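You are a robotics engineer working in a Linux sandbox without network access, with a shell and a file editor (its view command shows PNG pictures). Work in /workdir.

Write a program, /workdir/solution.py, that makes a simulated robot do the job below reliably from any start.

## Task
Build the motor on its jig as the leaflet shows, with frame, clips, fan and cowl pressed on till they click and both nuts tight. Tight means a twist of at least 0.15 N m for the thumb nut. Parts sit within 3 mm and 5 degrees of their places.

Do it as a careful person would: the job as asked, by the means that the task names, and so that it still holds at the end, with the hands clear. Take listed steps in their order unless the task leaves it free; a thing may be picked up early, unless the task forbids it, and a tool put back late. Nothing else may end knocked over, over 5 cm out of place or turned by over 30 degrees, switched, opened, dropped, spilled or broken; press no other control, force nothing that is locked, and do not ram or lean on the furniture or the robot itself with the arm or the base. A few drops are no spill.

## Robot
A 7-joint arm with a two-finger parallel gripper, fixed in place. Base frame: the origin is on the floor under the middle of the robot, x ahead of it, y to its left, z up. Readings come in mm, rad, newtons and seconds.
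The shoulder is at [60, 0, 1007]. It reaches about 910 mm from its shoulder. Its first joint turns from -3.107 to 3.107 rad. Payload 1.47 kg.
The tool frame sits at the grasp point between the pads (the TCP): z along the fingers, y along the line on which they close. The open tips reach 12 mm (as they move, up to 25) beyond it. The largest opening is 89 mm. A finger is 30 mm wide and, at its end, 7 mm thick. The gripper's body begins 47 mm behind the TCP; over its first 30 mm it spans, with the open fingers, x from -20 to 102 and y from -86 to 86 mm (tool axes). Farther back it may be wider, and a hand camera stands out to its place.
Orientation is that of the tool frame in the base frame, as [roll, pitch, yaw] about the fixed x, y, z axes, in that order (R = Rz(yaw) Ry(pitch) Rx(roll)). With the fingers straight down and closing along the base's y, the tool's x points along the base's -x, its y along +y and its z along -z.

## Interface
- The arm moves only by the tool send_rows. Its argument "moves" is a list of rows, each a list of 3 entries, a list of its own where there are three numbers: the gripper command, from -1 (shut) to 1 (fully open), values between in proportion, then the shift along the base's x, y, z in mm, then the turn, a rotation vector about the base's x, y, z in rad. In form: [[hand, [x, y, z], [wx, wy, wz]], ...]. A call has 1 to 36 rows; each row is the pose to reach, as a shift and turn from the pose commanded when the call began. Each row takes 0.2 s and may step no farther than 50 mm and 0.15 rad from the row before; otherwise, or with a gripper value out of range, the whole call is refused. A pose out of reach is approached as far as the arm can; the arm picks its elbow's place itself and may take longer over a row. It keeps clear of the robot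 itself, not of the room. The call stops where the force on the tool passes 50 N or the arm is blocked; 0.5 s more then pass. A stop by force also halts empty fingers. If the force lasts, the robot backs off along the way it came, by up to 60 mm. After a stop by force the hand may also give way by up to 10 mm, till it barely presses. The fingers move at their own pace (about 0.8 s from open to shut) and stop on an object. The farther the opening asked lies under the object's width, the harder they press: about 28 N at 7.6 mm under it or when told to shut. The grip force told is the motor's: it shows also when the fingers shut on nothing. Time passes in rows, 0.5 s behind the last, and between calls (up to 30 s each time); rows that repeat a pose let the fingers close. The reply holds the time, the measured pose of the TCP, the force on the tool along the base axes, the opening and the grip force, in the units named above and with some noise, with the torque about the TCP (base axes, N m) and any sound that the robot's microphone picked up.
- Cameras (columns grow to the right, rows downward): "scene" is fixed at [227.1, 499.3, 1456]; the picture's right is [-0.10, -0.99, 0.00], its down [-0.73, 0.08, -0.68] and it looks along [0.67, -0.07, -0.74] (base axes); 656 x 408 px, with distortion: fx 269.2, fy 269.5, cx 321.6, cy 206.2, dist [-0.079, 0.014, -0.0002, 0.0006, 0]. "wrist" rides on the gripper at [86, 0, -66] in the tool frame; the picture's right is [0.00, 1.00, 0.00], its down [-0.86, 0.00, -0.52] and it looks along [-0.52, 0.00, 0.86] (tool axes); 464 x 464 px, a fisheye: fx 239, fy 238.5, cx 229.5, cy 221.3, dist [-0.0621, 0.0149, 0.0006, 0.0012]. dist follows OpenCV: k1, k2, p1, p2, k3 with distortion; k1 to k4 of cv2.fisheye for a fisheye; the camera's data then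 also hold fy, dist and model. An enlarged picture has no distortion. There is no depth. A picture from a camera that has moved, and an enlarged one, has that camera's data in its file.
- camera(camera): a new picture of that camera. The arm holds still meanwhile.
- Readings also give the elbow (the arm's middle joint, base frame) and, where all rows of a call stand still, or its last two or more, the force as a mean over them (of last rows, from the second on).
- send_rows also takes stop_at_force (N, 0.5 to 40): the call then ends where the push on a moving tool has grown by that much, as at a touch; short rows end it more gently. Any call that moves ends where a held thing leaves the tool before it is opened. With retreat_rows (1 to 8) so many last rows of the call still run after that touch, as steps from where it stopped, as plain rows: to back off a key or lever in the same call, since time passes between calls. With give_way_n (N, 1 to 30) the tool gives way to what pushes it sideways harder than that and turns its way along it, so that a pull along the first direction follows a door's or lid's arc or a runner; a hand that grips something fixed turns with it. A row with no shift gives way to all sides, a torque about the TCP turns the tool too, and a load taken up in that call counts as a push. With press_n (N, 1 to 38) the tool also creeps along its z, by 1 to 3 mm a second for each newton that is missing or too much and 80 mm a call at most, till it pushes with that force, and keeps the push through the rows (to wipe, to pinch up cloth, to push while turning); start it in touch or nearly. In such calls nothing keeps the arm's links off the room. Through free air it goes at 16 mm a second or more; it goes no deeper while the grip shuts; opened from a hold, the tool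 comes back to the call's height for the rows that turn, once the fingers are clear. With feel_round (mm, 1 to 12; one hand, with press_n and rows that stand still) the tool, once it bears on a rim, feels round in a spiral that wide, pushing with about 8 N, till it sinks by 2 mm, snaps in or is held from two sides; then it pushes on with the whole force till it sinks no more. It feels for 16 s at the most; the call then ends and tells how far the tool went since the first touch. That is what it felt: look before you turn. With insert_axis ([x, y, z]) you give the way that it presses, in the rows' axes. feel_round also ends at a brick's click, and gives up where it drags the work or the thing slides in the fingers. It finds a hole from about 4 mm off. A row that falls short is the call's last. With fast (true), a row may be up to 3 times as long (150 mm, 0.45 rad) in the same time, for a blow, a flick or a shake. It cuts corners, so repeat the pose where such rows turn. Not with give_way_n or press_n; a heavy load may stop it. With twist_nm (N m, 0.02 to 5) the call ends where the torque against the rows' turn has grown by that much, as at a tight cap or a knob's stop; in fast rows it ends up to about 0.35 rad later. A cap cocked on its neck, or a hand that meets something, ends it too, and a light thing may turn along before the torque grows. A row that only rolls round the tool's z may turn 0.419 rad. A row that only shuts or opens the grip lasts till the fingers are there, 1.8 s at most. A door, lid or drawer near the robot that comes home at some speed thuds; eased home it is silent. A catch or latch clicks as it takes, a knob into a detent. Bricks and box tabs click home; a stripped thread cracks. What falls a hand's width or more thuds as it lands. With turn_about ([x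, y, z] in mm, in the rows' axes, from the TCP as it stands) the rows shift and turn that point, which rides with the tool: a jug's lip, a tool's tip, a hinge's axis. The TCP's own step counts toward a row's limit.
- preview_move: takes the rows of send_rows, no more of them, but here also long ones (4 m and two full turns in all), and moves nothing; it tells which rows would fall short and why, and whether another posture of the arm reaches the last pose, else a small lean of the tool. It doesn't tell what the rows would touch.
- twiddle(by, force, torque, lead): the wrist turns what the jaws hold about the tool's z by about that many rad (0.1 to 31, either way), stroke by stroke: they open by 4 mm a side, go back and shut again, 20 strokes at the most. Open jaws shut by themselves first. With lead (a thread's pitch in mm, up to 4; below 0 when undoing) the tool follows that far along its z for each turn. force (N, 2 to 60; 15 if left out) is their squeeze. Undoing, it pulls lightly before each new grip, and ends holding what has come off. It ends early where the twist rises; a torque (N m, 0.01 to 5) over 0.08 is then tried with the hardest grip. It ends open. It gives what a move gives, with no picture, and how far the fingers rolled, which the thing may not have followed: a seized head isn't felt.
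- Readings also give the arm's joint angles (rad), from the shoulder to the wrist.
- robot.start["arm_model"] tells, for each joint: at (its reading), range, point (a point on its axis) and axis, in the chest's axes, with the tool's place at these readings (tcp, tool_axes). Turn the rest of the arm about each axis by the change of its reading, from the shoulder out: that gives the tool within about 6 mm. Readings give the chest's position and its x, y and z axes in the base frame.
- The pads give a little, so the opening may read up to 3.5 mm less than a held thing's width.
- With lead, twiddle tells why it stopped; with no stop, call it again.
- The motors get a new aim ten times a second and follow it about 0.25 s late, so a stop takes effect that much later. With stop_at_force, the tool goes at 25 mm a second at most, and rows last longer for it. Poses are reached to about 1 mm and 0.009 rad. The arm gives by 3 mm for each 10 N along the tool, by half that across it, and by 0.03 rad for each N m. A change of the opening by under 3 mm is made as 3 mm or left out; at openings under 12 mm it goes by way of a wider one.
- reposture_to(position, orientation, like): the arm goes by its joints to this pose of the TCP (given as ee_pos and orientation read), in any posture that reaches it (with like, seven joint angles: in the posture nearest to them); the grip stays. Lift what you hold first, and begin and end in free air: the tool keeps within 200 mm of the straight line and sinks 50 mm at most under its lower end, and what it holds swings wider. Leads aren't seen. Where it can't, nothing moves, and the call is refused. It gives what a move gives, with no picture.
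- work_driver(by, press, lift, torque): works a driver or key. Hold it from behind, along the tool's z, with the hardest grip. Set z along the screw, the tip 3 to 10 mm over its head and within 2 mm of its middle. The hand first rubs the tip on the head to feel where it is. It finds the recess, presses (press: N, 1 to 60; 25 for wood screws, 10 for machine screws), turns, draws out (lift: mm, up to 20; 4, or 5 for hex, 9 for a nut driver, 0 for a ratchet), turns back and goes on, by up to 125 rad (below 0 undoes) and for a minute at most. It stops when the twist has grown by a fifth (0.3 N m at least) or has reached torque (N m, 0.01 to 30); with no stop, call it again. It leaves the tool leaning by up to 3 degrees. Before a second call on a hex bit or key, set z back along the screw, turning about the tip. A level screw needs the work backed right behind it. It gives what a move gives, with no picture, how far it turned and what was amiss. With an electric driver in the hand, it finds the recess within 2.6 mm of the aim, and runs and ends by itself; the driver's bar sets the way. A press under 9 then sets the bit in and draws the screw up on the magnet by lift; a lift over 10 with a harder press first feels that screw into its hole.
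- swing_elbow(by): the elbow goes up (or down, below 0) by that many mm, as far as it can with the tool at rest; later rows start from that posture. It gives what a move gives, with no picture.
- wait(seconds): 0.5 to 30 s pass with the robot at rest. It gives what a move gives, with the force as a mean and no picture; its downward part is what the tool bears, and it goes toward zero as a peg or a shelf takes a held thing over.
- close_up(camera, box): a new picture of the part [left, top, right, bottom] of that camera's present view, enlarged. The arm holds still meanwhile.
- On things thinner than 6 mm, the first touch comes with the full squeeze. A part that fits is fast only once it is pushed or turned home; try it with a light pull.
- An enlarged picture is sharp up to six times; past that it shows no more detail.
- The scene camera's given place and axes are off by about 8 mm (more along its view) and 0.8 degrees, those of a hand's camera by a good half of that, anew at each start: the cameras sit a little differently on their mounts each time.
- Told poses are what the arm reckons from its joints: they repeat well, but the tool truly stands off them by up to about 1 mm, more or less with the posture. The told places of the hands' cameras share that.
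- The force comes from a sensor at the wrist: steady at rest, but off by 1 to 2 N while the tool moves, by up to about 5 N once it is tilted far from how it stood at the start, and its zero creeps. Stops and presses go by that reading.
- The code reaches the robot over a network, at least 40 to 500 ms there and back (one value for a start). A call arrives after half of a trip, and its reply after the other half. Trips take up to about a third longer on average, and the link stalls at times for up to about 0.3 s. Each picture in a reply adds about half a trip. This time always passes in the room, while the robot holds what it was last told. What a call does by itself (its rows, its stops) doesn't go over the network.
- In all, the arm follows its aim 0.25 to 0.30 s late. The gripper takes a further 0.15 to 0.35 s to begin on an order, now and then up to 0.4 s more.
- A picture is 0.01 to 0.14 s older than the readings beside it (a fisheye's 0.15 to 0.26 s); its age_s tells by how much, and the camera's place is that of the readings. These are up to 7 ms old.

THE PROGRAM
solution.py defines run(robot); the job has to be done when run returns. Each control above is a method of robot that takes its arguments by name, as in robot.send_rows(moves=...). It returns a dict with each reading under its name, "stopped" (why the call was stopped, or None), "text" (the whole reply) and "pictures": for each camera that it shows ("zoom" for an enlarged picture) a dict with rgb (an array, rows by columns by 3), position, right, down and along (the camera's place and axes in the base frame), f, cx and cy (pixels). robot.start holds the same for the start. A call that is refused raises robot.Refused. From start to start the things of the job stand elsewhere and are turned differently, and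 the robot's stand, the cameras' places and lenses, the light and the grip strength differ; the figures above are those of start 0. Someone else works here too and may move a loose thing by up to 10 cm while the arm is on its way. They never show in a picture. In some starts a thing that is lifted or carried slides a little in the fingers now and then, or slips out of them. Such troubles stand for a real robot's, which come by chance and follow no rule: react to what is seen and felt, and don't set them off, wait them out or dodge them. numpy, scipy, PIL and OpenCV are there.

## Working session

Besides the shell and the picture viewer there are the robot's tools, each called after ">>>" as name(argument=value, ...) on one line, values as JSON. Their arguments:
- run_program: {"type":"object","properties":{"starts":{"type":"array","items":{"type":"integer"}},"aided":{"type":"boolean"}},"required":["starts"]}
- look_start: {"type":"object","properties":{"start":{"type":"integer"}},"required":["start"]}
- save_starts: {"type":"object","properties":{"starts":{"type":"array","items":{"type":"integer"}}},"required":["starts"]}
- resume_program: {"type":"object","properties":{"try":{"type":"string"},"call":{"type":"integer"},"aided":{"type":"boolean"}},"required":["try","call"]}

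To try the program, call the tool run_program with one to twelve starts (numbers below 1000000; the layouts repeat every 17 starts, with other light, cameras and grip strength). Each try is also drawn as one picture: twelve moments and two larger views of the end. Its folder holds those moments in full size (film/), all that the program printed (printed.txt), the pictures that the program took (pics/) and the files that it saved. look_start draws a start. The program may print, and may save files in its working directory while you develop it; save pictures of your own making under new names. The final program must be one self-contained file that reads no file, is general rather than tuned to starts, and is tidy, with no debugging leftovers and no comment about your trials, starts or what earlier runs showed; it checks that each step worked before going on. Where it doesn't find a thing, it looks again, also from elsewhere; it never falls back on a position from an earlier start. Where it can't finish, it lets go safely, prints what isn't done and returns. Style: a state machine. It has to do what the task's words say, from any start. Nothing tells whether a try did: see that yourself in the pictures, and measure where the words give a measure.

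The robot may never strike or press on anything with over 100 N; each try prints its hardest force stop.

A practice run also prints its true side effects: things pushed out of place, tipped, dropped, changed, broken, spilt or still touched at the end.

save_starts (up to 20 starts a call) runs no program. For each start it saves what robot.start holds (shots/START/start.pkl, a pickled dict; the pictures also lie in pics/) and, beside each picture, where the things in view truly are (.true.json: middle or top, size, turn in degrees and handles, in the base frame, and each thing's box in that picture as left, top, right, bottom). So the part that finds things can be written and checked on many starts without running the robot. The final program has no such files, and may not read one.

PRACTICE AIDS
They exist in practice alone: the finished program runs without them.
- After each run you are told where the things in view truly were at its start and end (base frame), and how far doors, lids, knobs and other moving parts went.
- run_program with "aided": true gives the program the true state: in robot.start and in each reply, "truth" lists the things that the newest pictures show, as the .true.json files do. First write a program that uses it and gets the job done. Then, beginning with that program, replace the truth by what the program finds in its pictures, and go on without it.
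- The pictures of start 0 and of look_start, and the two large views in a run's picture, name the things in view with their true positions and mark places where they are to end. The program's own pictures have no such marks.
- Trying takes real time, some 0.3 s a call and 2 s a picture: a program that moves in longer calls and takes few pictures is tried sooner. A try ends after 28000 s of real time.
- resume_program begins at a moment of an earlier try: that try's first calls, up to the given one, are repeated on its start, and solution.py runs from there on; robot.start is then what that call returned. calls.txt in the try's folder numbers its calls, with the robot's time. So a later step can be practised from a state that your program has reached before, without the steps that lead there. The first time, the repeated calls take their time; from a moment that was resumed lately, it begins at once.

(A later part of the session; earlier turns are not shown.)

View /workdir/pics/m.png

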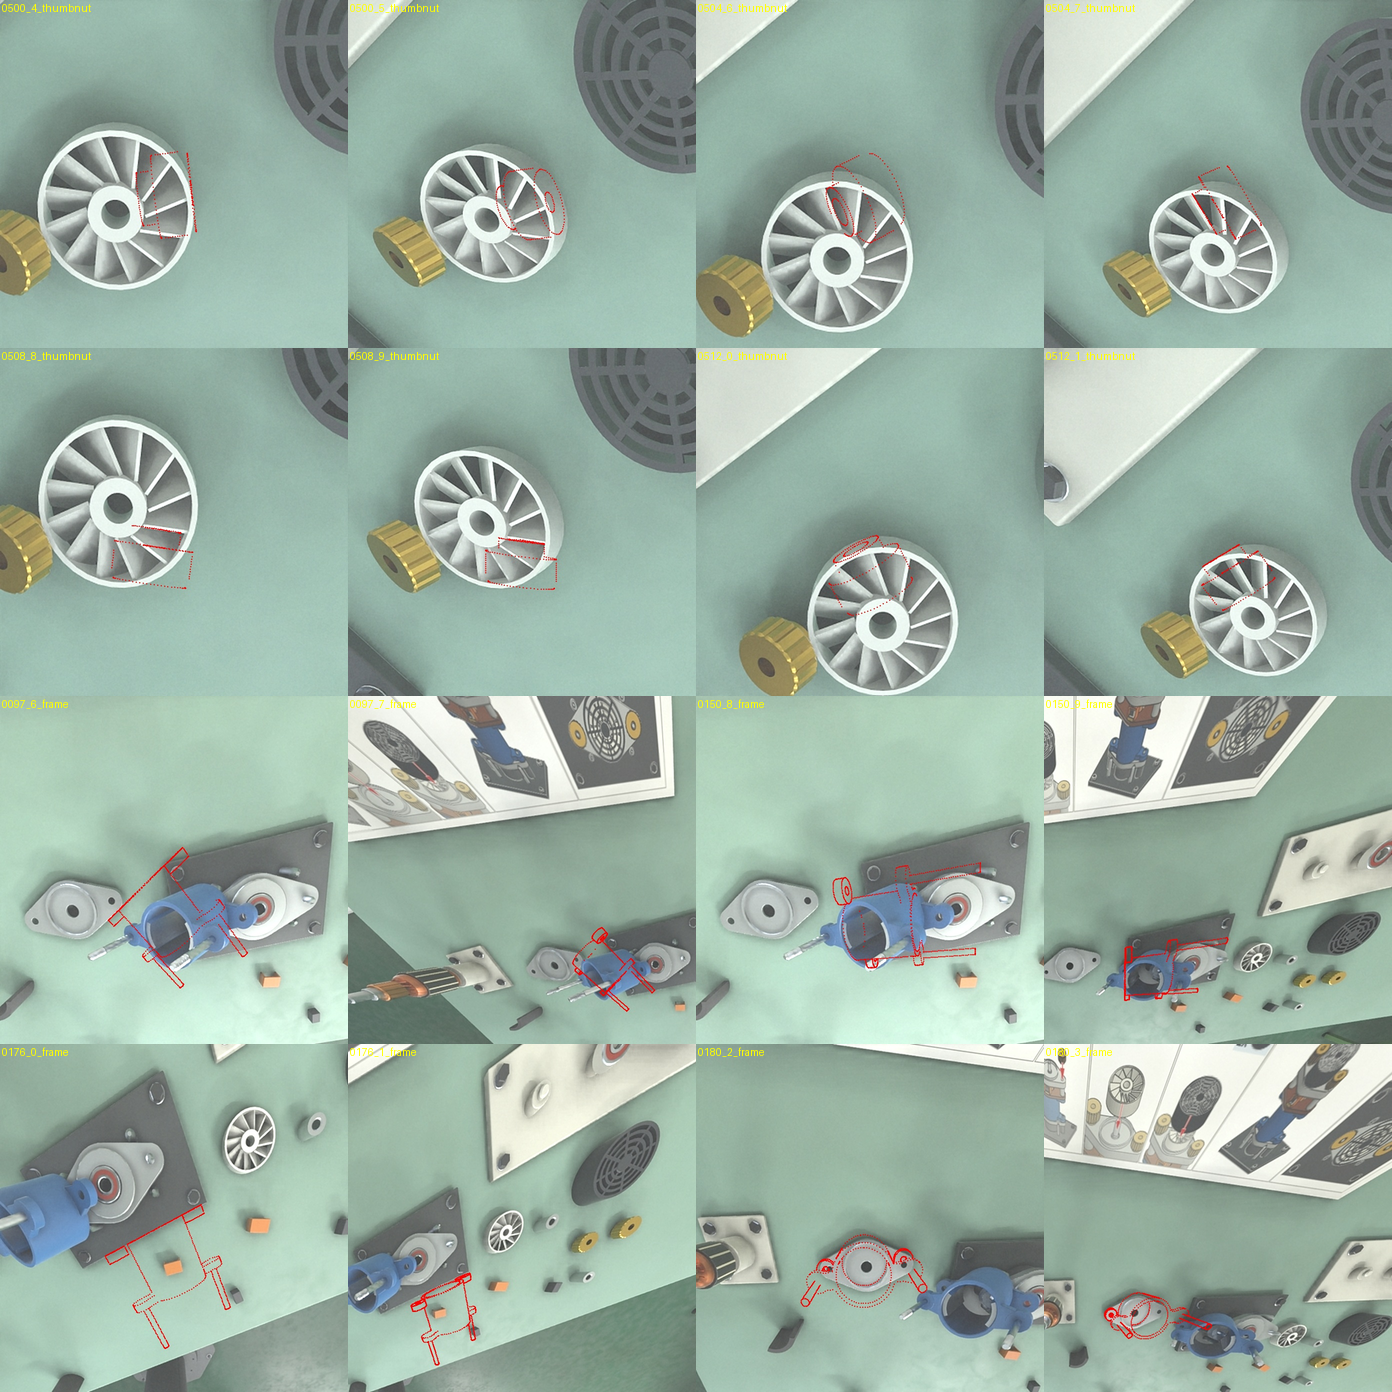

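```bash
cd /workdir; ls; wc -l src/*.py; cat dev/cfg.json; cat src/a_geom.py src/b_shapes.py
```

```text
__pycache__
dev
pics
runs
shots
solution.py
src
src_021
src_030
start0
  102 src/a_geom.py
  370 src/b_shapes.py
  414 src/c_vision.py
  185 src/d_hand.py
  152 src/e_steps.py
  705 src/f_job.py
 1928 total
{"until":99,"slips":6,"seed":5}
"""Builds the leaflet's small motor on its jig.

The hand camera is calibrated on the jig, the bench is searched for the parts, and a state machine
takes each part through find, pick, carry, fit and check. Parts are located by fitting their edges
to close-ups. Lengths are in mm and angles in rad; poses are 4 x 4 matrices in the base frame.
"""
from dataclasses import dataclass, replace
from functools import cached_property
from itertools import product

import cv2
import numpy as np
from scipy.ndimage import maximum_filter1d, minimum_filter1d
from scipy.optimize import least_squares
from scipy.spatial import cKDTree
from scipy.spatial.transform import Rotation

PI = np.pi
DEG = PI / 180


class Trouble(Exception):
    """Something did not go as it should; the message says what."""


# ------------------------------------------------------------------------------------------ poses

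def pose(position=(0, 0, 0), yaw=0.0, lean=(0, 0, 0)):
    """The pose at a position, turned by the rotation vector lean and then by yaw about the vertical."""
    out = np.eye(4)
    out[:3, :3] = (Rotation.from_rotvec([0, 0, yaw]) * Rotation.from_rotvec(lean)).as_matrix()
    out[:3, 3] = position
    return out


def shift(x=0.0, y=0.0, z=0.0):
    return pose((x, y, z))


def inverse(frame):
    return np.linalg.inv(frame)


def carry(frame, points):
    """Points of a frame, in the frame that it is given in."""
    return np.asarray(points, float) @ frame[:3, :3].T + frame[:3, 3]


def turn_of(matrix):
    return Rotation.from_matrix(matrix[:3, :3]).as_rotvec()


def yaw_of(frame):
    return np.arctan2(frame[1, 0], frame[0, 0])


def tilt_of(frame):
    return np.arccos(np.clip(frame[2, 2], -1, 1))


def wrap(angle, period=2 * PI):
    return (angle + period / 2) % period - period / 2


def heading(angle):
    return np.array([np.cos(angle), np.sin(angle), 0.0])


def gap(first, second):
    """The level distance between two poses."""
    return np.linalg.norm(first[:2, 3] - second[:2, 3])


def alike(first, second):
    """Whether two poses of the tool put the pads in much the same place."""
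    change = inverse(first) @ second
    return np.linalg.norm(change[:3, 3]) < 12 and min(abs(change[1, 1]), change[2, 2]) > np.cos(20 * DEG)


def thinned(points, cell):
    """One of the points from each cube of that size, the highest."""
    points = points[np.argsort(-points[:, 2])]
    return points[np.unique(points // cell, axis=0, return_index=True)[1]]


def upright(frame):
    return pose(frame[:3, 3], yaw_of(frame))


def leaning(x=0.0, y=0.0, z=0.0):
    """A turn by so many degrees about the z axis, then about the y axis and then about the x axis."""
    return pose(lean=Rotation.from_euler("zyx", (z, y, x), degrees=True).as_rotvec())


FINGERS_DOWN = np.diag([1.0, -1.0, -1.0, 1.0])


def tool_pose(position, yaw, tilt=0.0):
    """The tool with its camera's side towards yaw; with tilt the fingers point that way as well."""
    return pose(position, yaw, (0, -tilt, 0)) @ FINGERS_DOWN


# ----------------------------------------------------------------------------------------- shapes
# An outline is a function that gives the signed distance from it, below zero inside.

def disc(radius, x0=0.0, y0=0.0):
    return lambda x, y: np.hypot(x - x0, y - y0) - radius


def box(length, width, x0=0.0, y0=0.0):
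    return lambda x, y: np.maximum(abs(x - x0) - length / 2, abs(y - y0) - width / 2)


def wedge(half_angle):
    """A sector about the y axis."""
    return lambda x, y: abs(x) * np.cos(half_angle) - y * np.sin(half_angle)


def mirrored(outline):
    return lambda x, y: outline(abs(x), abs(y))


def joined(*outlines):
    return lambda x, y: np.min([outline(x, y) for outline in outlines], axis=0)


def common(*outlines):
    return lambda x, y: np.max([outline(x, y) for outline in outlines], axis=0)


def without(outline, *holes):
    return lambda x, y: np.maximum(outline(x, y), -joined(*holes)(x, y))


def ring(outer, inner):
    return without(disc(outer), disc(inner))


STUD = 43.0                     # from the motor's axis to each stud
FLANK = np.arcsin(18 / STUD)    # slant of a flange's flat sides


def flange(x, y):
    """The lozenge of the end shields and the brush plate."""
    x, y = abs(x), abs(y)
    along = x * np.cos(FLANK) - y * np.sin(FLANK)
    flat = x * np.sin(FLANK) + y * np.cos(FLANK) - 29
    end = np.where(along > STUD * np.cos(FLANK), np.hypot(x - STUD, y) - 11, flat)
    return np.where(along < 0, np.hypot(x, y) - 29, end)


def normals(outline, points, step=0.01):
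    x, y = points.T
    slope = np.c_[outline(x + step, y) - outline(x - step, y), outline(x, y + step) - outline(x, y - step)]
    return slope / np.maximum(np.linalg.norm(slope, axis=1, keepdims=True), 1e-9)


class Prism:
    """An outline drawn out from foot to top. From above, its top rim, its sides and its base may show as clean edges."""

    def __init__(self, outline, foot, top, rim=True, sides=False, base=False):
        self.outline, self.foot, self.top, self.shows_sides = outline, foot, top, sides
        self.levels = [top] * rim + [foot] * base

    @cached_property
    def loops(self):
        """Points along the outline, with their normals."""
        grid = np.arange(-80, 80, 0.2)
        inside = (self.outline(*np.meshgrid(grid, grid)) < 0).astype(np.uint8)
        loops = []
        for contour in cv2.findContours(inside, cv2.RETR_LIST, cv2.CHAIN_APPROX_NONE)[0]:
            points = grid[contour[:, 0]]
            for _ in range(2):
                points = points - normals(self.outline, points) * self.outline(*points.T)[:, None]
            loops.append((points, normals(self.outline, points)))
        return loops

    def rim(self, levels):
        """Points and directions along its level edges, away from corners."""
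        edges = [np.zeros((0, 6))]
        for height in levels:
            for points, normal in self.loops:
                smooth = (np.roll(normal, 5, 0) * np.roll(normal, -5, 0)).sum(1) > 0.6
                keep = np.flatnonzero(smooth)[::int(np.clip(len(points) / 60, 3, 12))]
                level = np.zeros(len(keep))
                edges.append(np.c_[points[keep], level + height, -normal[keep, 1], normal[keep, 0], level])
        return np.vstack(edges)

    def silhouette(self, eye):
        """Points and directions along the upright edges that bound it as seen from eye."""
        edges = [np.zeros((0, 6))]
        heights = np.arange(self.foot + 1.2, self.top - 1, np.clip((self.top - self.foot) / 20, 0.7, 1.5))
        for points, normal in self.loops:
            facing = (normal * (points - eye[:2])).sum(1) < 0
            for index in np.flatnonzero(facing != np.roll(facing, 1)):
                edges.append(np.array([[*points[index], z, 0, 0, 1] for z in heights]).reshape(-1, 6))
        return np.vstack(edges)

    def skin(self, spacing):
        """Points all over its sides and its ends."""
        around = np.vstack([points[::round(spacing / 0.25)] for points, _ in self.loops])
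        x, y = (axis.ravel() for axis in np.meshgrid(*[np.arange(-80, 80, spacing)] * 2))
        heights = np.linspace(self.foot, self.top, int((self.top - self.foot) / spacing) + 2)
        return np.vstack([np.c_[x, y, 0 * x + z][self.outline(x, y) < 0] for z in (self.foot, self.top)]
                         + [np.c_[around, np.full(len(around), z)] for z in heights])


class Shape:
    """A thing's prisms. The one with index face is its most telling top face, and paint is that face's colour.

    It looks the same after a turn by period (0 for a round thing), and upside down as well if it is reversible.
    Fallen over, it lies in one of the rests, which are given as for leaning().
    """

    def __init__(self, name, prisms, paint=None, period=0.0, face=0, reversible=False, rests=()):
        self.name, self.prisms, self.paint, self.period = name, prisms, paint, period
        self.face = prisms[face]
        self.height = max(prism.top for prism in prisms)
        self.flips = [pose()] + [shift(z=self.height) @ leaning(y=180)] * reversible
        self.rests = [pose()] + [leaning(*rest) for rest in rests]

    @cached_property
    def rims(self):
        return np.vstack([prism.rim(prism.levels) for prism in self.prisms])

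    @cached_property
    def all_rims(self):
        """Its level edges, save those that another prism covers or nearly repeats."""
        rims = []
        for prism, up in product(self.prisms, (1, -1)):
            rim = prism.rim([prism.top if up > 0 else prism.foot])
            inward = np.c_[-rim[:, 4], rim[:, 3], np.full(len(rim), up)]
            keep = ~self.holds(rim[:, :3] + 0.6 * inward)
            for other, edges in rims:
                if len(edges) and abs(edges[0, 2] - rim[0, 2]) < 1.5:
                    keep &= abs(other.outline(rim[:, 0], rim[:, 1])) > 1.5
            rims.append((prism, rim[keep]))
        return np.vstack([edges for _, edges in rims])

    @cached_property
    def cloud(self):
        return np.vstack([prism.skin(3.0) for prism in self.prisms])

    @cached_property
    def skin(self):
        return np.vstack([prism.skin(1.0) for prism in self.prisms])

    @cached_property
    def radius(self):
        return np.linalg.norm(self.cloud[:, :2], axis=1).max()

    @cached_property
    def centre(self):
        """About its centre of mass."""
        return self.skin.mean(0)

    @cached_property
    def size(self):
        """How far it reaches from its centre."""
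        return np.linalg.norm(self.cloud - self.centre, axis=1).max()

    @cached_property
    def middle(self):
        spots = self.spots(-np.inf, 0)
        return (spots.min(0) + spots.max(0)) / 2

    def holds(self, points, margin=0.0):
        """Which of the points (in its own frame) lie inside it, grown by the margin."""
        inside = np.zeros(points.shape[:-1], bool)
        for prism in self.prisms:
            level = (points[..., 2] > prism.foot - margin) & (points[..., 2] < prism.top + margin)
            inside[level] |= prism.outline(points[level][:, 0], points[level][:, 1]) < margin
        return inside

    def hides(self, points, eye):
        """Which of the points it hides from the eye, all in its own frame."""
        rays = eye - points
        start = 0.8 / np.linalg.norm(rays, axis=1)
        leave = (np.linalg.norm(points[:, :2], axis=1) + self.radius) / (np.linalg.norm(rays[:, :2], axis=1) + 1e-9)
        hidden = np.zeros(len(points), bool)
        for prism in self.prisms:
            ends = (np.array([[prism.foot + 0.15], [prism.top - 0.15]]) - points[:, 2]) / (rays[:, 2] + 1e-9)
            low, high = np.maximum(ends.min(0), start), np.minimum(ends.max(0), np.minimum(leave, 1.0))
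            open_to = np.flatnonzero((high > low) & ~hidden)
            shares = low[open_to] + np.linspace(0, 1, 20)[:, None] ** 2 * (high - low)[open_to]
            x, y = (points[open_to, :2] + shares[..., None] * rays[open_to, :2]).transpose(2, 0, 1)
            hidden[open_to] = (prism.outline(x, y) < -0.15).any(0)
        return hidden

    def edges(self, eye, complete):
        """Its clean edges as seen from above, or all its edges."""
        sides = [prism.silhouette(eye) for prism in self.prisms if complete or prism.shows_sides]
        return np.vstack([self.all_rims if complete else self.rims] + sides)

    def spots(self, low, high):
        """Points on the plane of its face whose distance from the face's outline lies between low and high."""
        grid = np.linspace(-1, 1, 48) * (self.radius + max(high, 0))
        x, y = (axis.ravel() for axis in np.meshgrid(grid, grid))
        distance = self.face.outline(x, y)
        keep = (distance > low) & (distance < high)
        return np.c_[x[keep], y[keep], np.full(keep.sum(), self.face.top)]


@dataclass
class Paint:
    """A colour: the logarithms of red and of blue over green, and the range of brightness beside the bench's."""
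    red: float
    blue: float
    spread: float
    darkest: float = 0.0
    lightest: float = 9.0


METAL = Paint(0.0, -0.01, 0.08, darkest=0.85)
PLASTIC = Paint(0.0, -0.01, 0.09)
BLACK = Paint(0.02, 0.01, 0.09, lightest=0.85)
BLUE = Paint(-0.31, 0.34, 0.17)
ORANGE = Paint(0.54, -0.52, 0.17)
COPPER = Paint(0.38, -0.28, 0.2)
BRASS = Paint(0.23, -0.7, 0.18)
BROWN = Paint(0.33, -0.17, 0.11)
RED = Paint(0.55, -0.07, 0.2)

STUD_HOLES = mirrored(disc(3.5, STUD))
ALL_ROUND = [(45, 0), (90, 0), (135, 0), (180, 0)]
LUGS = joined(disc(29), mirrored(disc(10, STUD)), box(2 * STUD, 16))

JIG = Shape("jig", [
    Prism(box(155.4, 103.6), -34, -25.05),
    Prism(joined(ring(25.9, 9), mirrored(disc(7.8, STUD))), -25.05, -1.05),
    Prism(mirrored(disc(3, 33.7, 21.2)), -25, 10, rim=False)], BLACK, PI)
DRIVE_SHIELD = Shape("drive end shield", [
    Prism(without(flange, disc(6.5)), 0, 7.5, rim=False),
    Prism(without(flange, disc(13.2)), 7.5, 9.8, rim=False),
    Prism(flange, 9.7, 9.8),
    Prism(ring(24.1, 14.15), 9.8, 13.9),
    Prism(mirrored(disc(3, STUD)), 9.8, 24, rim=False)], METAL, PI, face=2, rests=[(180, 0)])
FAN_SHIELD = Shape("fan end shield", [
    Prism(without(flange, disc(6.5), STUD_HOLES), 0, 11.9),
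    Prism(ring(25.7, 23.6), 11.9, 15.7)], METAL, PI, rests=[(180, 0)])
BEARING = Shape("bearing", [
    Prism(ring(10.7, 7.41), 7.9, 8),
    Prism(ring(13, 5.2), 0, 7.9, rim=False, sides=True)], RED, reversible=True,
    rests=[(90, 0), (45, 0), (-45, 0)])
FRAME = Shape("frame", [
    Prism(without(LUGS, disc(24.95)), 52, 59.6),
    Prism(ring(29, 25), 0, 52, rim=False, sides=True),
    Prism(mirrored(without(disc(10, STUD), disc(3.35, STUD))), 0, 7.8),
    Prism(mirrored(disc(3, STUD)), 59.6, 110, rim=False, sides=True)], BLUE, PI,
    rests=[(90, 0, roll) for roll in range(-24, 25, 12)])
MAGNET = Shape("magnet", [
    Prism(common(ring(24.05, 18.65), wedge(53.8 * DEG)), 0, 54, base=True),
    Prism(common(ring(24.45, 18.3), wedge(55.5 * DEG)), 1, 53, rim=False, sides=True)], BLACK, 2 * PI,
    reversible=True, rests=[(90, 0), (-90, 0)])
ARMATURE = Shape("armature", [
    Prism(disc(17.3), 47.5, 81.2, sides=True, base=True),
    Prism(disc(15), 81.2, 81.3),
    Prism(disc(13), 81.3, 88, rim=False),
    Prism(disc(10), 88, 109.4, sides=True),
    Prism(disc(7), 109.4, 115.5),
    Prism(disc(5), 115.5, 129.1, sides=True),
    Prism(disc(4), 129.1, 144.7, sides=True),
    Prism(disc(2.8), 144.7, 146),
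    Prism(disc(5), 0, 47.5, rim=False)], COPPER, face=1, rests=[(76, 0), (90, 0), (101, 0)])
BRUSH_PLATE = Shape("brush plate", [
    Prism(without(flange, disc(11.9), STUD_HOLES), 0, 6),
    Prism(mirrored(without(box(14, 14.6, 0, 20.3), box(10.8, 16, 0, 18))), 6, 11, rim=False)], BROWN, PI,
    rests=[(180, 0)])
BRUSH = Shape("brush", [Prism(box(9.8, 14.5), 0, 13.5, sides=True, base=True)], BLACK, PI,
              reversible=True, rests=[(90, 0), (0, 90)])
CLIP = Shape("clip", [
    Prism(box(19.1, 12.85), 14.6, 16.9, base=True),
    Prism(mirrored(box(2.1, 12.85, 8.5)), 0, 14.6, rim=False, sides=True, base=True)], ORANGE, PI,
    rests=[(90, 0), (0, 90), (180, 0)])
SLEEVE = Shape("sleeve", [Prism(ring(7.47, 4.24), 0, 20)], METAL, reversible=True, rests=[(90, 0)])
NUT = Shape("thumb nut", [
    Prism(ring(10.75, 3.33), 14, 15),
    Prism(ring(11.4, 3.33), 4.8, 14, rim=False),
    Prism(ring(7.3, 4.0), 0, 4.8, rim=False)], BRASS, rests=ALL_ROUND)
FAN = Shape("fan", [
    Prism(ring(22.46, 20.89), 0, 13.9),
    Prism(ring(8, 4.13), 0, 14.9),
    Prism(ring(22.4, 4.2), 0, 13.4, rim=False)], PLASTIC, face=2, rests=ALL_ROUND)
COWL = Shape("cowl", [
    Prism(ring(28.8, 26.2), 0, 24),
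    Prism(joined(disc(6.35), ring(12.03, 10.15), ring(17.57, 15.55), ring(23.07, 21.03)), 22, 24),
    Prism(disc(28.7), 22.1, 23.9, rim=False)], BLACK, face=2, rests=ALL_ROUND)


def holder(length, width, radius, height):
    """A bolted plate with a post on it."""
    bolts = mirrored(disc(6, length / 2 - 11, width / 2 - 11))
    return Shape("holder", [Prism(box(length, width), 0, 8), Prism(bolts, 8, 12), Prism(disc(radius), 8, height)])


HOLDERS = {BEARING: holder(84, 84, 9, 27), BRUSH_PLATE: holder(140, 84, 17, 24), ARMATURE: holder(72, 72, 17, 45)}
STORED = {BEARING: 18.0, BRUSH_PLATE: 18.0, ARMATURE: 8.0}      # how high their holders keep these over the bench


def tip_reach(width):
    """How far the finger tips stand beyond the TCP at an opening; the fingers swing on 55 mm links."""
    return np.sqrt(55 ** 2 - (width / 2 - 9) ** 2) - 29.8


def hand_blocks(width):
    """One side of the hand as blocks in the tool's frame, a little oversize: their least and greatest x, y and z."""
    tip, inner = tip_reach(width), width / 2
    return np.array([
        [(-15.5, inner - 0.8, tip - 12), (15.5, inner + 8.2, tip + 0.5)],
        [(-16, inner - 0.8, tip - 30), (16, inner + 14.2, tip - 12)],
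        [(-18, inner - 1, tip - 48), (18, inner + 30, tip - 30)],
        [(-21, inner - 1, -47), (21, inner + 45, tip - 48)],
        [(-22, -86, -150), (22, 86, -45)],
        [(0, -35, -150), (104, 35, -45)],
        [(-56, -55, -300), (60, 55, -82)]])


def fingers(width):
    """The fingers and the palm as a shape in the tool's frame."""
    shape = Shape("fingers", [Prism(mirrored(box(*(high - low)[:2], *(high + low)[:2] / 2)), low[2], high[2])
                              for low, high in hand_blocks(width)[:5]])
    shape.radius = 90.0
    return shape


def clearance(tool, width, points):
    """How near the hand comes to the points on its way along its fingers to a pose."""
    local = carry(inverse(tool), points)
    local[:, 1] = abs(local[:, 1])
    return min(np.c_[low[:2] - local[:, :2], local - high].max(1).min(initial=np.inf) for low, high in hand_blocks(width))


def underside(tool, width):
    """The height of the hand's lowest corner."""
    up = tool[2, :3].copy()
    up[1] = -abs(up[1])
    return tool[2, 3] + (hand_blocks(width) * up).min(1).sum(1).min()


@dataclass(eq=False)
class Thing:
    """A shape somewhere, and how well the pictures bear that out (0 to 1). A stray may lie any way up."""
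    shape: Shape
    pose: np.ndarray
    score: float = 1.0
    stray: bool = False

    @property
    def middle(self):
        """The middle of its face, or a stray's centre."""
        return carry(self.pose, self.shape.centre if self.stray else self.shape.middle)

    @property
    def cloud(self):
        return carry(self.pose, self.shape.cloud)

    @property
    def bottom(self):
        return self.cloud[:, 2].min()

    @property
    def bounds(self):
        """Points that a picture of it should take in."""
        rims = self.shape.rims[:, :3]
        return self.cloud if self.stray else carry(self.pose, np.vstack([rims, rims * [1, 1, 0]]))

    def holds(self, points, margin=0.0):
        return self.shape.holds(carry(inverse(self.pose), points), margin)

    def moved(self, frame, score=1.0):
        return replace(self, pose=frame, score=score)
```

```bash
cd /workdir; cat src/c_vision.py
```

```text
# ----------------------------------------------------------------------------------------- vision

class View:
    """A picture of the hand camera, with the camera's pose corrected by the calibration."""

    def __init__(self, picture, tool, width):
        self.picture, self.tool, self.width = picture, tool, width
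        self.image = cv2.GaussianBlur(picture["rgb"].astype(np.float32), (0, 0), 0.7)
        axes = np.array([picture["right"], picture["down"], picture["along"]]).T
        self.told = pose(picture["position"], lean=turn_of(axes))
        self.camera, self.edge_maps = self.told, {}

    def correct(self, mount, bias):
        self.camera = shift(*-bias) @ self.told @ mount
        return self

    @property
    def eye(self):
        return self.camera[:3, 3]

    def project(self, points):
        return lens(self.picture, (points - self.eye) @ self.camera[:3, :3])

    def inside(self, pixels, border=3):
        size = np.array(self.image.shape[1::-1])
        return ((pixels > border) & (pixels < size - 1 - border)).all(-1)

    def sample(self, pixels):
        """The colours at a table of pixels."""
        grid = pixels.astype(np.float32)
        return cv2.remap(self.image, grid[..., 0], grid[..., 1], cv2.INTER_CUBIC, borderMode=cv2.BORDER_REPLICATE)

    def visible(self, points, screens):
        """Which points are in the picture and hidden neither by the fingers nor by the things in screens."""
        free = self.inside(self.project(points))
        for screen in [Thing(fingers(self.width), self.tool), *screens]:
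            to_screen = inverse(screen.pose)
            free[free] = ~screen.shape.hides(carry(to_screen, points[free]), carry(to_screen, self.eye))
        return free

    def edges_of(self, thing, screens=()):
        """The thing's edge points, in its own frame, that should show."""
        edges = thing.shape.edges(carry(inverse(thing.pose), self.eye), thing.stray)
        return edges[self.visible(carry(thing.pose, edges[:, :3]), [thing, *screens])]

    def edge_map(self, blur):
        blur = round(blur, 1)
        if blur not in self.edge_maps:
            self.edge_maps[blur] = edge_directions(self.image, blur, np.ones(self.image.shape[:2], bool))
        return self.edge_maps[blur]

    def scale(self, point):
        """Pixels per mm at a point."""
        return self.picture["f"] / ((point - self.eye) @ self.camera[:3, 2])

    def trace(self, frame, edges, reach):
        """Looks across each edge point for the picture's edge: its pixel, the direction across, and if one is there."""
        points = carry(frame, edges[:, :3])
        pixels = self.project(points)
        along = self.project(points + 0.1 * edges[:, 3:] @ frame[:3, :3].T) - pixels
        along /= np.maximum(np.linalg.norm(along, axis=1, keepdims=True), 1e-9)
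        across = np.c_[along[:, 1], -along[:, 0]]
        steps = np.arange(-reach - 1, reach + 1.01, 0.5)
        line = pixels[:, None] + steps[:, None] * across[:, None]
        profile = np.mean([self.sample(line + side * along[:, None]) for side in (-2, -1, 0, 1, 2)], axis=0)
        slope = np.linalg.norm(profile[:, 2:] - profile[:, :-2], axis=2)
        before, here, after, steps = slope[:, :-2], slope[:, 1:-1], slope[:, 2:], steps[2:-2]
        merit = ((here >= before) & (here >= after)) * np.sqrt(here) * np.exp(-0.5 * (steps / (0.8 * reach)) ** 2)
        pick = np.arange(len(edges)), merit.argmax(1)
        bend = np.minimum(before[pick] - 2 * here[pick] + after[pick], -1e-6)
        offset = steps[pick[1]] + np.clip(0.25 * (before[pick] - after[pick]) / bend, -0.5, 0.5)
        return pixels + offset[:, None] * across, across, (merit[pick] > 0) & (here[pick] > 2.5)

    def misfit(self, frame, edges, trace):
        """How many pixels each traced edge lies from where the frame puts it."""
        pixels, across, found = trace
        return ((self.project(carry(frame, edges[:, :3])) - pixels) * across).sum(1)[found]

    def colours(self, points, screens):
        """The colours at those of the points that show."""
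        return self.sample(self.project(points)[None])[0][self.visible(points, screens)]


def lens(picture, points):
    """The pixels of points given in the camera's own axes."""
    flat, depth = points[..., :2], points[..., 2:]
    if picture.get("model") == "fisheye":
        radius = np.maximum(np.linalg.norm(flat, axis=-1, keepdims=True), 1e-9)
        angle = np.arctan2(radius, depth)
        flat = flat / radius * angle * np.polyval([*picture["dist"][::-1], 1], angle ** 2)
    else:
        flat = flat / np.maximum(depth, 1e-3)
    return flat * [picture["f"], picture.get("fy", picture["f"])] + [picture["cx"], picture["cy"]]


def edge_directions(image, blur, known):
    """The cosine and sine of twice the direction across the picture's edges, fading to zero where there is none."""
    logs = np.log(cv2.GaussianBlur(image, (0, 0), blur) + 25) * np.float32(max(blur, 1.0) / 32)
    dx, dy = cv2.Scharr(logs, -1, 1, 0), cv2.Scharr(logs, -1, 0, 1)
    xx, yy, xy = (dx * dx).sum(2), (dy * dy).sum(2), (dx * dy).sum(2)
    floor = 0.02 ** 2 + 4 * np.median((xx + yy)[known]) if known.any() else 1.0
    weight = (known / (xx + yy + floor)).astype(np.float32)
    return (xx - yy) * weight, 2 * xy * weight


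def tint_of(colours):
    """The logarithms of red and of blue over green."""
    logs = np.log(np.maximum(colours, 0) + 2)
    return logs[..., ::2] - logs[..., 1:2]


def closeness(tints, tint, spread):
    return np.exp(-(((tints - tint) ** 2).sum(-1) / (1.3 * spread) ** 2) ** 2).astype(np.float32)


@dataclass
class Palette:
    """The tints that the camera gives to the jig's neutral grey and to the bench."""
    grey: np.ndarray
    bench: np.ndarray

    def bears_out(self, view, thing, screens):
        """Whether the view shows the thing's colour in its place, and little there that is too light for it."""
        colours, paint = view.colours(thing.cloud, [thing, *screens]), thing.shape.paint
        bench = view.image[closeness(tint_of(view.image), self.bench, 0.08) > 0.5]
        painted = closeness(tint_of(colours) - self.grey, [paint.red, paint.blue], paint.spread)
        too_light = colours.mean(1) > paint.lightest * (bench.mean() if len(bench) else np.inf)
        return painted.sum() > 0.15 * len(colours) and too_light.mean() < 0.25


class Plan:
    """A picture redrawn on a square of a plane (the frame's x and y), as maps of edge directions and colours."""

    def __init__(self, view, frame, half, cell, palette=None):
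        self.view, self.frame, self.cell, self.palette = view, frame, cell, palette
        self.count = int(half / cell)
        grid = np.arange(-self.count, self.count + 1) * cell
        x, y = np.meshgrid(grid, grid)
        pixels = view.project(carry(frame, np.stack([x, y, 0 * x], -1)))
        fineness = view.scale(frame[:3, 3]) * cell
        image = cv2.GaussianBlur(view.image, (0, 0), max(0.5 * fineness, 0.3))
        image = cv2.remap(image, *pixels.astype(np.float32).transpose(2, 0, 1), cv2.INTER_LINEAR,
                          borderMode=cv2.BORDER_REPLICATE)
        self.known = view.inside(pixels)
        self.directions = edge_directions(image, 0.7, self.known)
        if palette:
            image = cv2.GaussianBlur(image, (0, 0), 0.7)
            self.tints, light = tint_of(image), image.mean(2)
            self.shade = np.log(light + 5)
            self.bench = closeness(self.tints, palette.bench, 0.08) * self.known
            around = [cv2.GaussianBlur(layer, (0, 0), 15 / cell) for layer in (light * self.bench, self.bench)]
            self.light = light * (around[1] + 1e-6) / (around[0] + 1e-6 * light + 1e-9)

    def painted(self, paint):
        """Where the plan has that colour, 0 to 1."""
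        fit_light = np.clip(np.minimum(self.light - paint.darkest, paint.lightest - self.light) * 5 + 1, 0, 1)
        return closeness(self.tints - self.palette.grey, [paint.red, paint.blue], paint.spread) * fit_light * self.known

    def bare(self, points):
        """Whether the plan shows bare bench at each of the points."""
        cells = (carry(inverse(self.frame), points)[..., :2] / self.cell + self.count).astype(np.float32)
        return cv2.remap(self.bench, cells[..., 0], cells[..., 1], cv2.INTER_LINEAR) > 0.5

    def covered(self, things):
        """Where the plan shows any of the things."""
        eye = carry(inverse(self.frame), self.view.eye)
        mask = np.zeros(self.known.shape, np.uint8)
        for thing in things:
            points = carry(inverse(self.frame), thing.cloud)
            spots = eye[:2] + (points[:, :2] - eye[:2]) * eye[2] / (eye[2] - points[:, 2:])
            cells = np.round(spots / self.cell).astype(int) + self.count
            column, row = cells[((cells >= 0) & (cells < len(mask))).all(1)].T
            mask[row, column] = 1
        return cv2.dilate(mask, np.ones([2 * round(3 / self.cell) + 1] * 2, np.uint8)) > 0

    def newcomers(self, earlier, gone, known, holders, shape):
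        """Points on the plane where the shape may have come to lie since an earlier plan from the same place.

        The things in gone were in that one, and those in known are in this one. An emptied holder counts for little.
        """
        both = self.known & earlier.known
        shade = self.shade - earlier.shade
        change = np.maximum(np.linalg.norm(self.tints - earlier.tints, axis=2) / 0.1,
                            abs(shade - np.median(shade[both])) / 0.4)
        left = earlier.covered(gone)
        new = ((change > 1) | left) & (self.bench < 0.5) & both & ~self.covered(known)
        new = cv2.morphologyEx(new.astype(np.float32), cv2.MORPH_OPEN, np.ones((2, 2)))
        emptied = left & self.covered(holders) & (closeness(self.tints, self.palette.grey, 0.12) > 0.5)
        weight = (0.4 + self.painted(shape.paint)) * np.where(emptied, 0.15, 1)
        heat = cv2.GaussianBlur(new * weight, (0, 0), 0.4 * shape.size / self.cell)
        rows, columns = np.indices(heat.shape)
        spots = []
        while heat.max() > 0.1 and len(spots) < 4:
            row, column = np.unravel_index(heat.argmax(), heat.shape)
            spots.append(carry(self.frame, ((column - self.count) * self.cell, (row - self.count) * self.cell, 0)))
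            heat[np.hypot(rows - row, columns - column) * self.cell < 1.2 * shape.size] = 0
        return spots

    def search(self, shape, level, yaws, count=1, within=np.inf, on_bench=False):
        """The places where the shape matches best, with its foot at that level over the plane.

        Its rims have to show as edges. With a palette, its face must also have its colour, and the ground
        beside it must not (or must be bare bench).
        """
        eye = carry(inverse(self.frame), self.view.eye)
        grow = eye[2] / (eye[2] - level - shape.face.top)
        rims = shape.rims[abs(shape.rims[:, 2] - shape.face.top) < 2.5]
        size = int((shape.radius + 6) * grow / self.cell) + 2
        x, y = np.meshgrid(*[np.arange(-size, size + 1) * self.cell / grow] * 2)
        if self.palette:
            paint = self.painted(shape.paint)
            ground = self.bench if on_bench else 1 - paint

        def mean_over(layer, kernel):
            return cv2.filter2D(layer.astype(np.float32), -1, kernel.astype(np.float32), borderType=cv2.BORDER_CONSTANT)

        best, best_yaw = np.full(self.known.shape, -1.0), np.zeros(self.known.shape)
        for yaw in yaws:
            turn = pose(yaw=yaw)[:2, :2]
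            column, row = (np.round(rims[:, :2] @ turn.T * grow / self.cell).astype(int) + size).T
            double = 2 * (np.arctan2(rims[:, 4], rims[:, 3]) + yaw + PI / 2)
            match = 0
            for direction, weight in zip(self.directions, (np.cos(double), np.sin(double))):
                kernel = np.zeros(x.shape)
                np.add.at(kernel, (row, column), weight / len(rims))
                match = match + mean_over(direction, kernel)
            if self.palette:
                distance = shape.face.outline(*(np.stack([x, y], -1) @ turn).transpose(2, 0, 1))
                face, beside = distance < -0.5, (distance > 2.5) & (distance < 6)
                colour = mean_over(paint, face / face.sum()) * mean_over(ground, beside / beside.sum())
                match = np.sqrt(np.maximum(match, 0) * np.maximum(colour, 0))
            best_yaw[match > best] = yaw
            best = np.maximum(best, match)
        rows, columns = np.indices(best.shape)
        best[np.hypot(rows - self.count, columns - self.count) * self.cell > within] = -1
        things = []
        for _ in range(count):
            row, column = np.unravel_index(best.argmax(), best.shape)
            spot = eye[:2] + ((np.array([column, row]) - self.count) * self.cell - eye[:2]) / grow
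            things.append(Thing(shape, self.frame @ pose((*spot, level), best_yaw[row, column]), best[row, column]))
            best[np.hypot(rows - row, columns - column) * self.cell < max(8.0, 0.4 * shape.radius)] = -1
        return things


def yaws_of(shape, cell, span=None):
    """Turns to try for a shape on a map with such cells: all, or those within span of zero."""
    if not shape.period:
        return [0.0]
    span = shape.period / 2 if span is None else min(span, shape.period / 2)
    count = int(np.ceil(span * shape.radius / (2.0 * cell)))
    return np.linspace(-span, span, 2 * count + 1)


def pivot_of(thing):
    return shift(*thing.middle)


def seek(view, thing, spans, screens=(), pivot=None, step=0.8):
    """The thing moved to where its edges match the view best, by at most spans along and about the pivot's axes."""
    pivot = pivot_of(thing) if pivot is None else pivot
    edges = view.edges_of(thing, screens)
    if len(edges) < 8:
        return thing.moved(thing.pose, 0.0)
    edges = edges[::len(edges) // 150 + 1]
    local = inverse(pivot) @ thing.pose
    points, along = carry(local, edges[:, :3]), edges[:, 3:] @ local[:3, :3].T
    scale = view.scale(pivot[:3, 3])
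    step = max(step, 1 / scale)
    cosines, sines = view.edge_map(max(0.7, 0.55 * step * scale))
    levers = [1, 1, 1] + [np.linalg.norm(np.delete(points, axis, 1), axis=1).mean() for axis in range(3)]
    grids = [np.linspace(-span, span, 2 * int(np.ceil(span * lever / step)) + 1) for span, lever in zip(spans, levers)]
    shifts = np.array(list(product(*grids[:3])))
    best = -1.0, thing.pose
    for lean in product(*grids[3:]):
        turned = pivot @ pose(lean=lean)
        places = carry(turned, points)
        run = view.project(places + 0.1 * along @ turned[:3, :3].T) - view.project(places)
        double = 2 * np.arctan2(run[:, 1], run[:, 0]) + PI
        pixels = view.project(places + (shifts @ pivot[:3, :3].T)[:, None])
        column, row = np.clip(pixels + 0.5, 0, np.array(cosines.shape[::-1]) - 1).astype(int).transpose(2, 0, 1)
        match = (cosines[row, column] * np.cos(double) + sines[row, column] * np.sin(double)).mean(1)
        match *= 1 - 0.1 * np.linalg.norm(np.c_[shifts, np.tile(lean, (len(shifts), 1))] / np.add(spans, 1e-9), axis=1)
        if match.max() > best[0]:
            best = match.max(), pivot @ pose(shifts[match.argmax()], lean=lean) @ local
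    return thing.moved(best[1], float(best[0]))


def fit(views, thing, slack, screens=(), pivot=None, reach=1.2):
    """The thing moved onto its edges in the views. slack is the doubt about its pose along and about the pivot's axes.

    The score is the share of its edges that the pictures show in their places.
    """
    pivot = pivot_of(thing) if pivot is None else pivot
    local, slack = inverse(pivot) @ thing.pose, np.array(slack, float)

    def moved(change):
        return pivot @ pose(change[:3] * slack[:3], lean=change[3:] * slack[3:]) @ local

    change = np.zeros(6)
    scale = views[0].scale(pivot[:3, 3])
    widest, blur = max(3.0, reach * scale), max(0.25, 0.08 * scale)
    for pixels in np.geomspace(widest, max(2.0, 0.4 * scale), 4):
        now = thing.moved(moved(change))
        edges = [view.edges_of(now, screens) for view in views]
        if min(map(len, edges)) < 8:
            return now.moved(now.pose, 0.0)
        traces = [view.trace(now.pose, points, pixels) for view, points in zip(views, edges)]

        def errors(guess):
            frame = moved(guess)
            misfits = np.concatenate([v.misfit(frame, e, t) for v, e, t in zip(views, edges, traces)])
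            softened = np.sign(misfits) * np.sqrt(np.log1p((misfits / (pixels / 4)) ** 2)) * pixels / 4
            return np.r_[softened / blur * np.sqrt(15 / max(len(misfits), 15)), guess]

        change = least_squares(errors, change, method="lm", max_nfev=70, x_scale=1.0, ftol=1e-4).x
    result = moved(change)
    support = []
    for view, points in zip(views, edges):
        tolerance = max(0.8, 0.2 * scale)
        near = abs(view.misfit(result, points, view.trace(result, points, max(3.0, 2 * tolerance))))
        support.append((near < tolerance).sum() / len(points))
    return thing.moved(result, float(np.mean(support)))


def locate(view, thing, doubt, screens=(), turn=6 * DEG):
    """A thing at a known height and lean as the view shows it, within doubt of where it is thought to be."""
    turns = thing.stray or thing.shape.period > 0
    near = seek(view, thing, (doubt, doubt, 0, 0, 0, turn * turns), screens)
    lean = 0.02 if thing.stray else 0.003
    return fit([view], near, (5, 5, 0.3, lean, lean, 0.2 * turns + 1e-5), screens)


def likely_poses(view, shape, spot, step):
    """The ways in which the shape may lie near a spot according to one view, the likeliest first."""
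    doubt, guesses = 6 + 0.3 * shape.size, []
    for rest, level in [(rest, 0) for rest in shape.rests] + [(pose(), STORED.get(shape))] * (shape in STORED):
        period = shape.period if abs(rest[2, 2]) > 0.99 else PI * (1 + (len(shape.flips) == 1 or shape.period > PI))
        tries = []
        for yaw in np.arange(0, period or 1e-9, 7.5 * DEG):
            thing = Thing(shape, pose(yaw=yaw) @ rest, stray=True)
            thing.pose = shift(*spot[:2] - thing.middle[:2], spot[2] + level - thing.bottom) @ thing.pose
            tries.append(seek(view, thing, (doubt, doubt, 0, 0, 0, 0), step=step))
        scores = np.array([thing.score for thing in tries])
        peaks = np.flatnonzero(scores >= maximum_filter1d(scores, 5, mode="wrap"))
        guesses += sorted((tries[index] for index in peaks), key=lambda thing: -thing.score)[:4]
    return sorted(guesses, key=lambda thing: -thing.score)


def identify(views, shape, spot, screens):
    """The shape as it lies on or a little over a spot, any way up, according to two views."""
    step, fits = np.clip(shape.size / 20, 0.9, 2.0), []
    for first, second in views, views[::-1]:
        for guess in likely_poses(first, shape, spot, step)[:9]:
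            guess = seek(first, guess, (step, step, 0, 0, 0, 9 * DEG), step=step / 2)
            sight = first.eye - guess.middle
            pivot = pose(guess.middle, lean=np.cross((0, 0, 1), sight) / np.linalg.norm(sight))
            propped = seek(second, guess, (0, 0, 14, 20 * DEG, 20 * DEG, 0), pivot=pivot, step=step)
            propped = seek(first, propped, (step, step, 0, 0, 0, 3 * DEG), step=step / 2)
            fits += [(1.0, fit(views, guess, (4, 4, 0.5, 0.02, 0.02, 0.2), screens, reach=2.2)),
                     (0.8, fit(views, propped, (4, 4, 4, 0.2, 0.2, 0.2), screens, reach=2.5))]

    def merit(entry):
        """How many edges a fit explains, weighed by how likely it is that the thing lies so."""
        weight, thing = entry
        thing.score = support(views, thing, screens)
        sunk = np.clip((spot[2] - 1.5 - thing.bottom) / 6, 0, 1)
        return weight * (1 - sunk) * (thing.score - 0.25) * sum(len(view.edges_of(thing, screens)) for view in views)

    return max(sorted(fits, key=lambda entry: -entry[0] * entry[1].score)[:12], key=merit)[1]


def support(views, thing, screens):
    """The thing's score in views that may disagree by a fraction of a millimetre."""
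    return np.mean([fit([view], thing, (0.5, 0.5, 0.2, 0.01, 0.01, 0.01), screens).score for view in views])


def candidates(view, centre, half, palette, shapes):
    """Places where the view may show each of the shapes, within half of a point on the bench."""
    plans = {cell: Plan(view, pose(centre), half, cell, palette) for cell in (1.0, 2.0)}
    finds = []
    for shape in shapes:
        cell = 2.0 if shape.radius > 24 and shape.period else 1.0
        level = STORED.get(shape, 0.0)
        things = plans[cell].search(shape, level, yaws_of(shape, 1.3 * cell), count=4, on_bench=shape not in STORED)
        finds += [(thing, view) for thing in things if thing.score > 0.25]
    return finds


def sort_out(finds, wanted, known):
    """The best of the finds: no more of a shape than wanted lists, and none in the place of another thing."""
    def clashes(thing, view, others):
        near = [other for other in others if gap(other.pose, thing.pose) < 160]
        return any(other.holds(thing.cloud, -0.5).mean() > 0.02 or not view.visible(thing.middle[None], [other])[0]
                   or np.linalg.norm((other.middle - thing.middle)[:2]) < 10 for other in near)

    chosen = []
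    queue = [(thing.score, False, thing, view) for thing, view in finds]
    while queue:
        queue.sort(key=lambda entry: entry[0])
        merit, fitted, thing, view = queue.pop()
        if merit < 0.35:
            break
        if sum(t.shape is thing.shape for t in chosen) >= wanted.count(thing.shape):
            continue
        if clashes(thing, view, known + chosen):
            continue
        if fitted:
            chosen.append(thing.moved(upright(thing.pose), merit))
        else:
            thing = locate(view, thing, 1 + 0.08 * thing.shape.height, turn=4 * DEG)
            queue.append((merit * np.sqrt(thing.score), True, thing, view))
    return chosen
```

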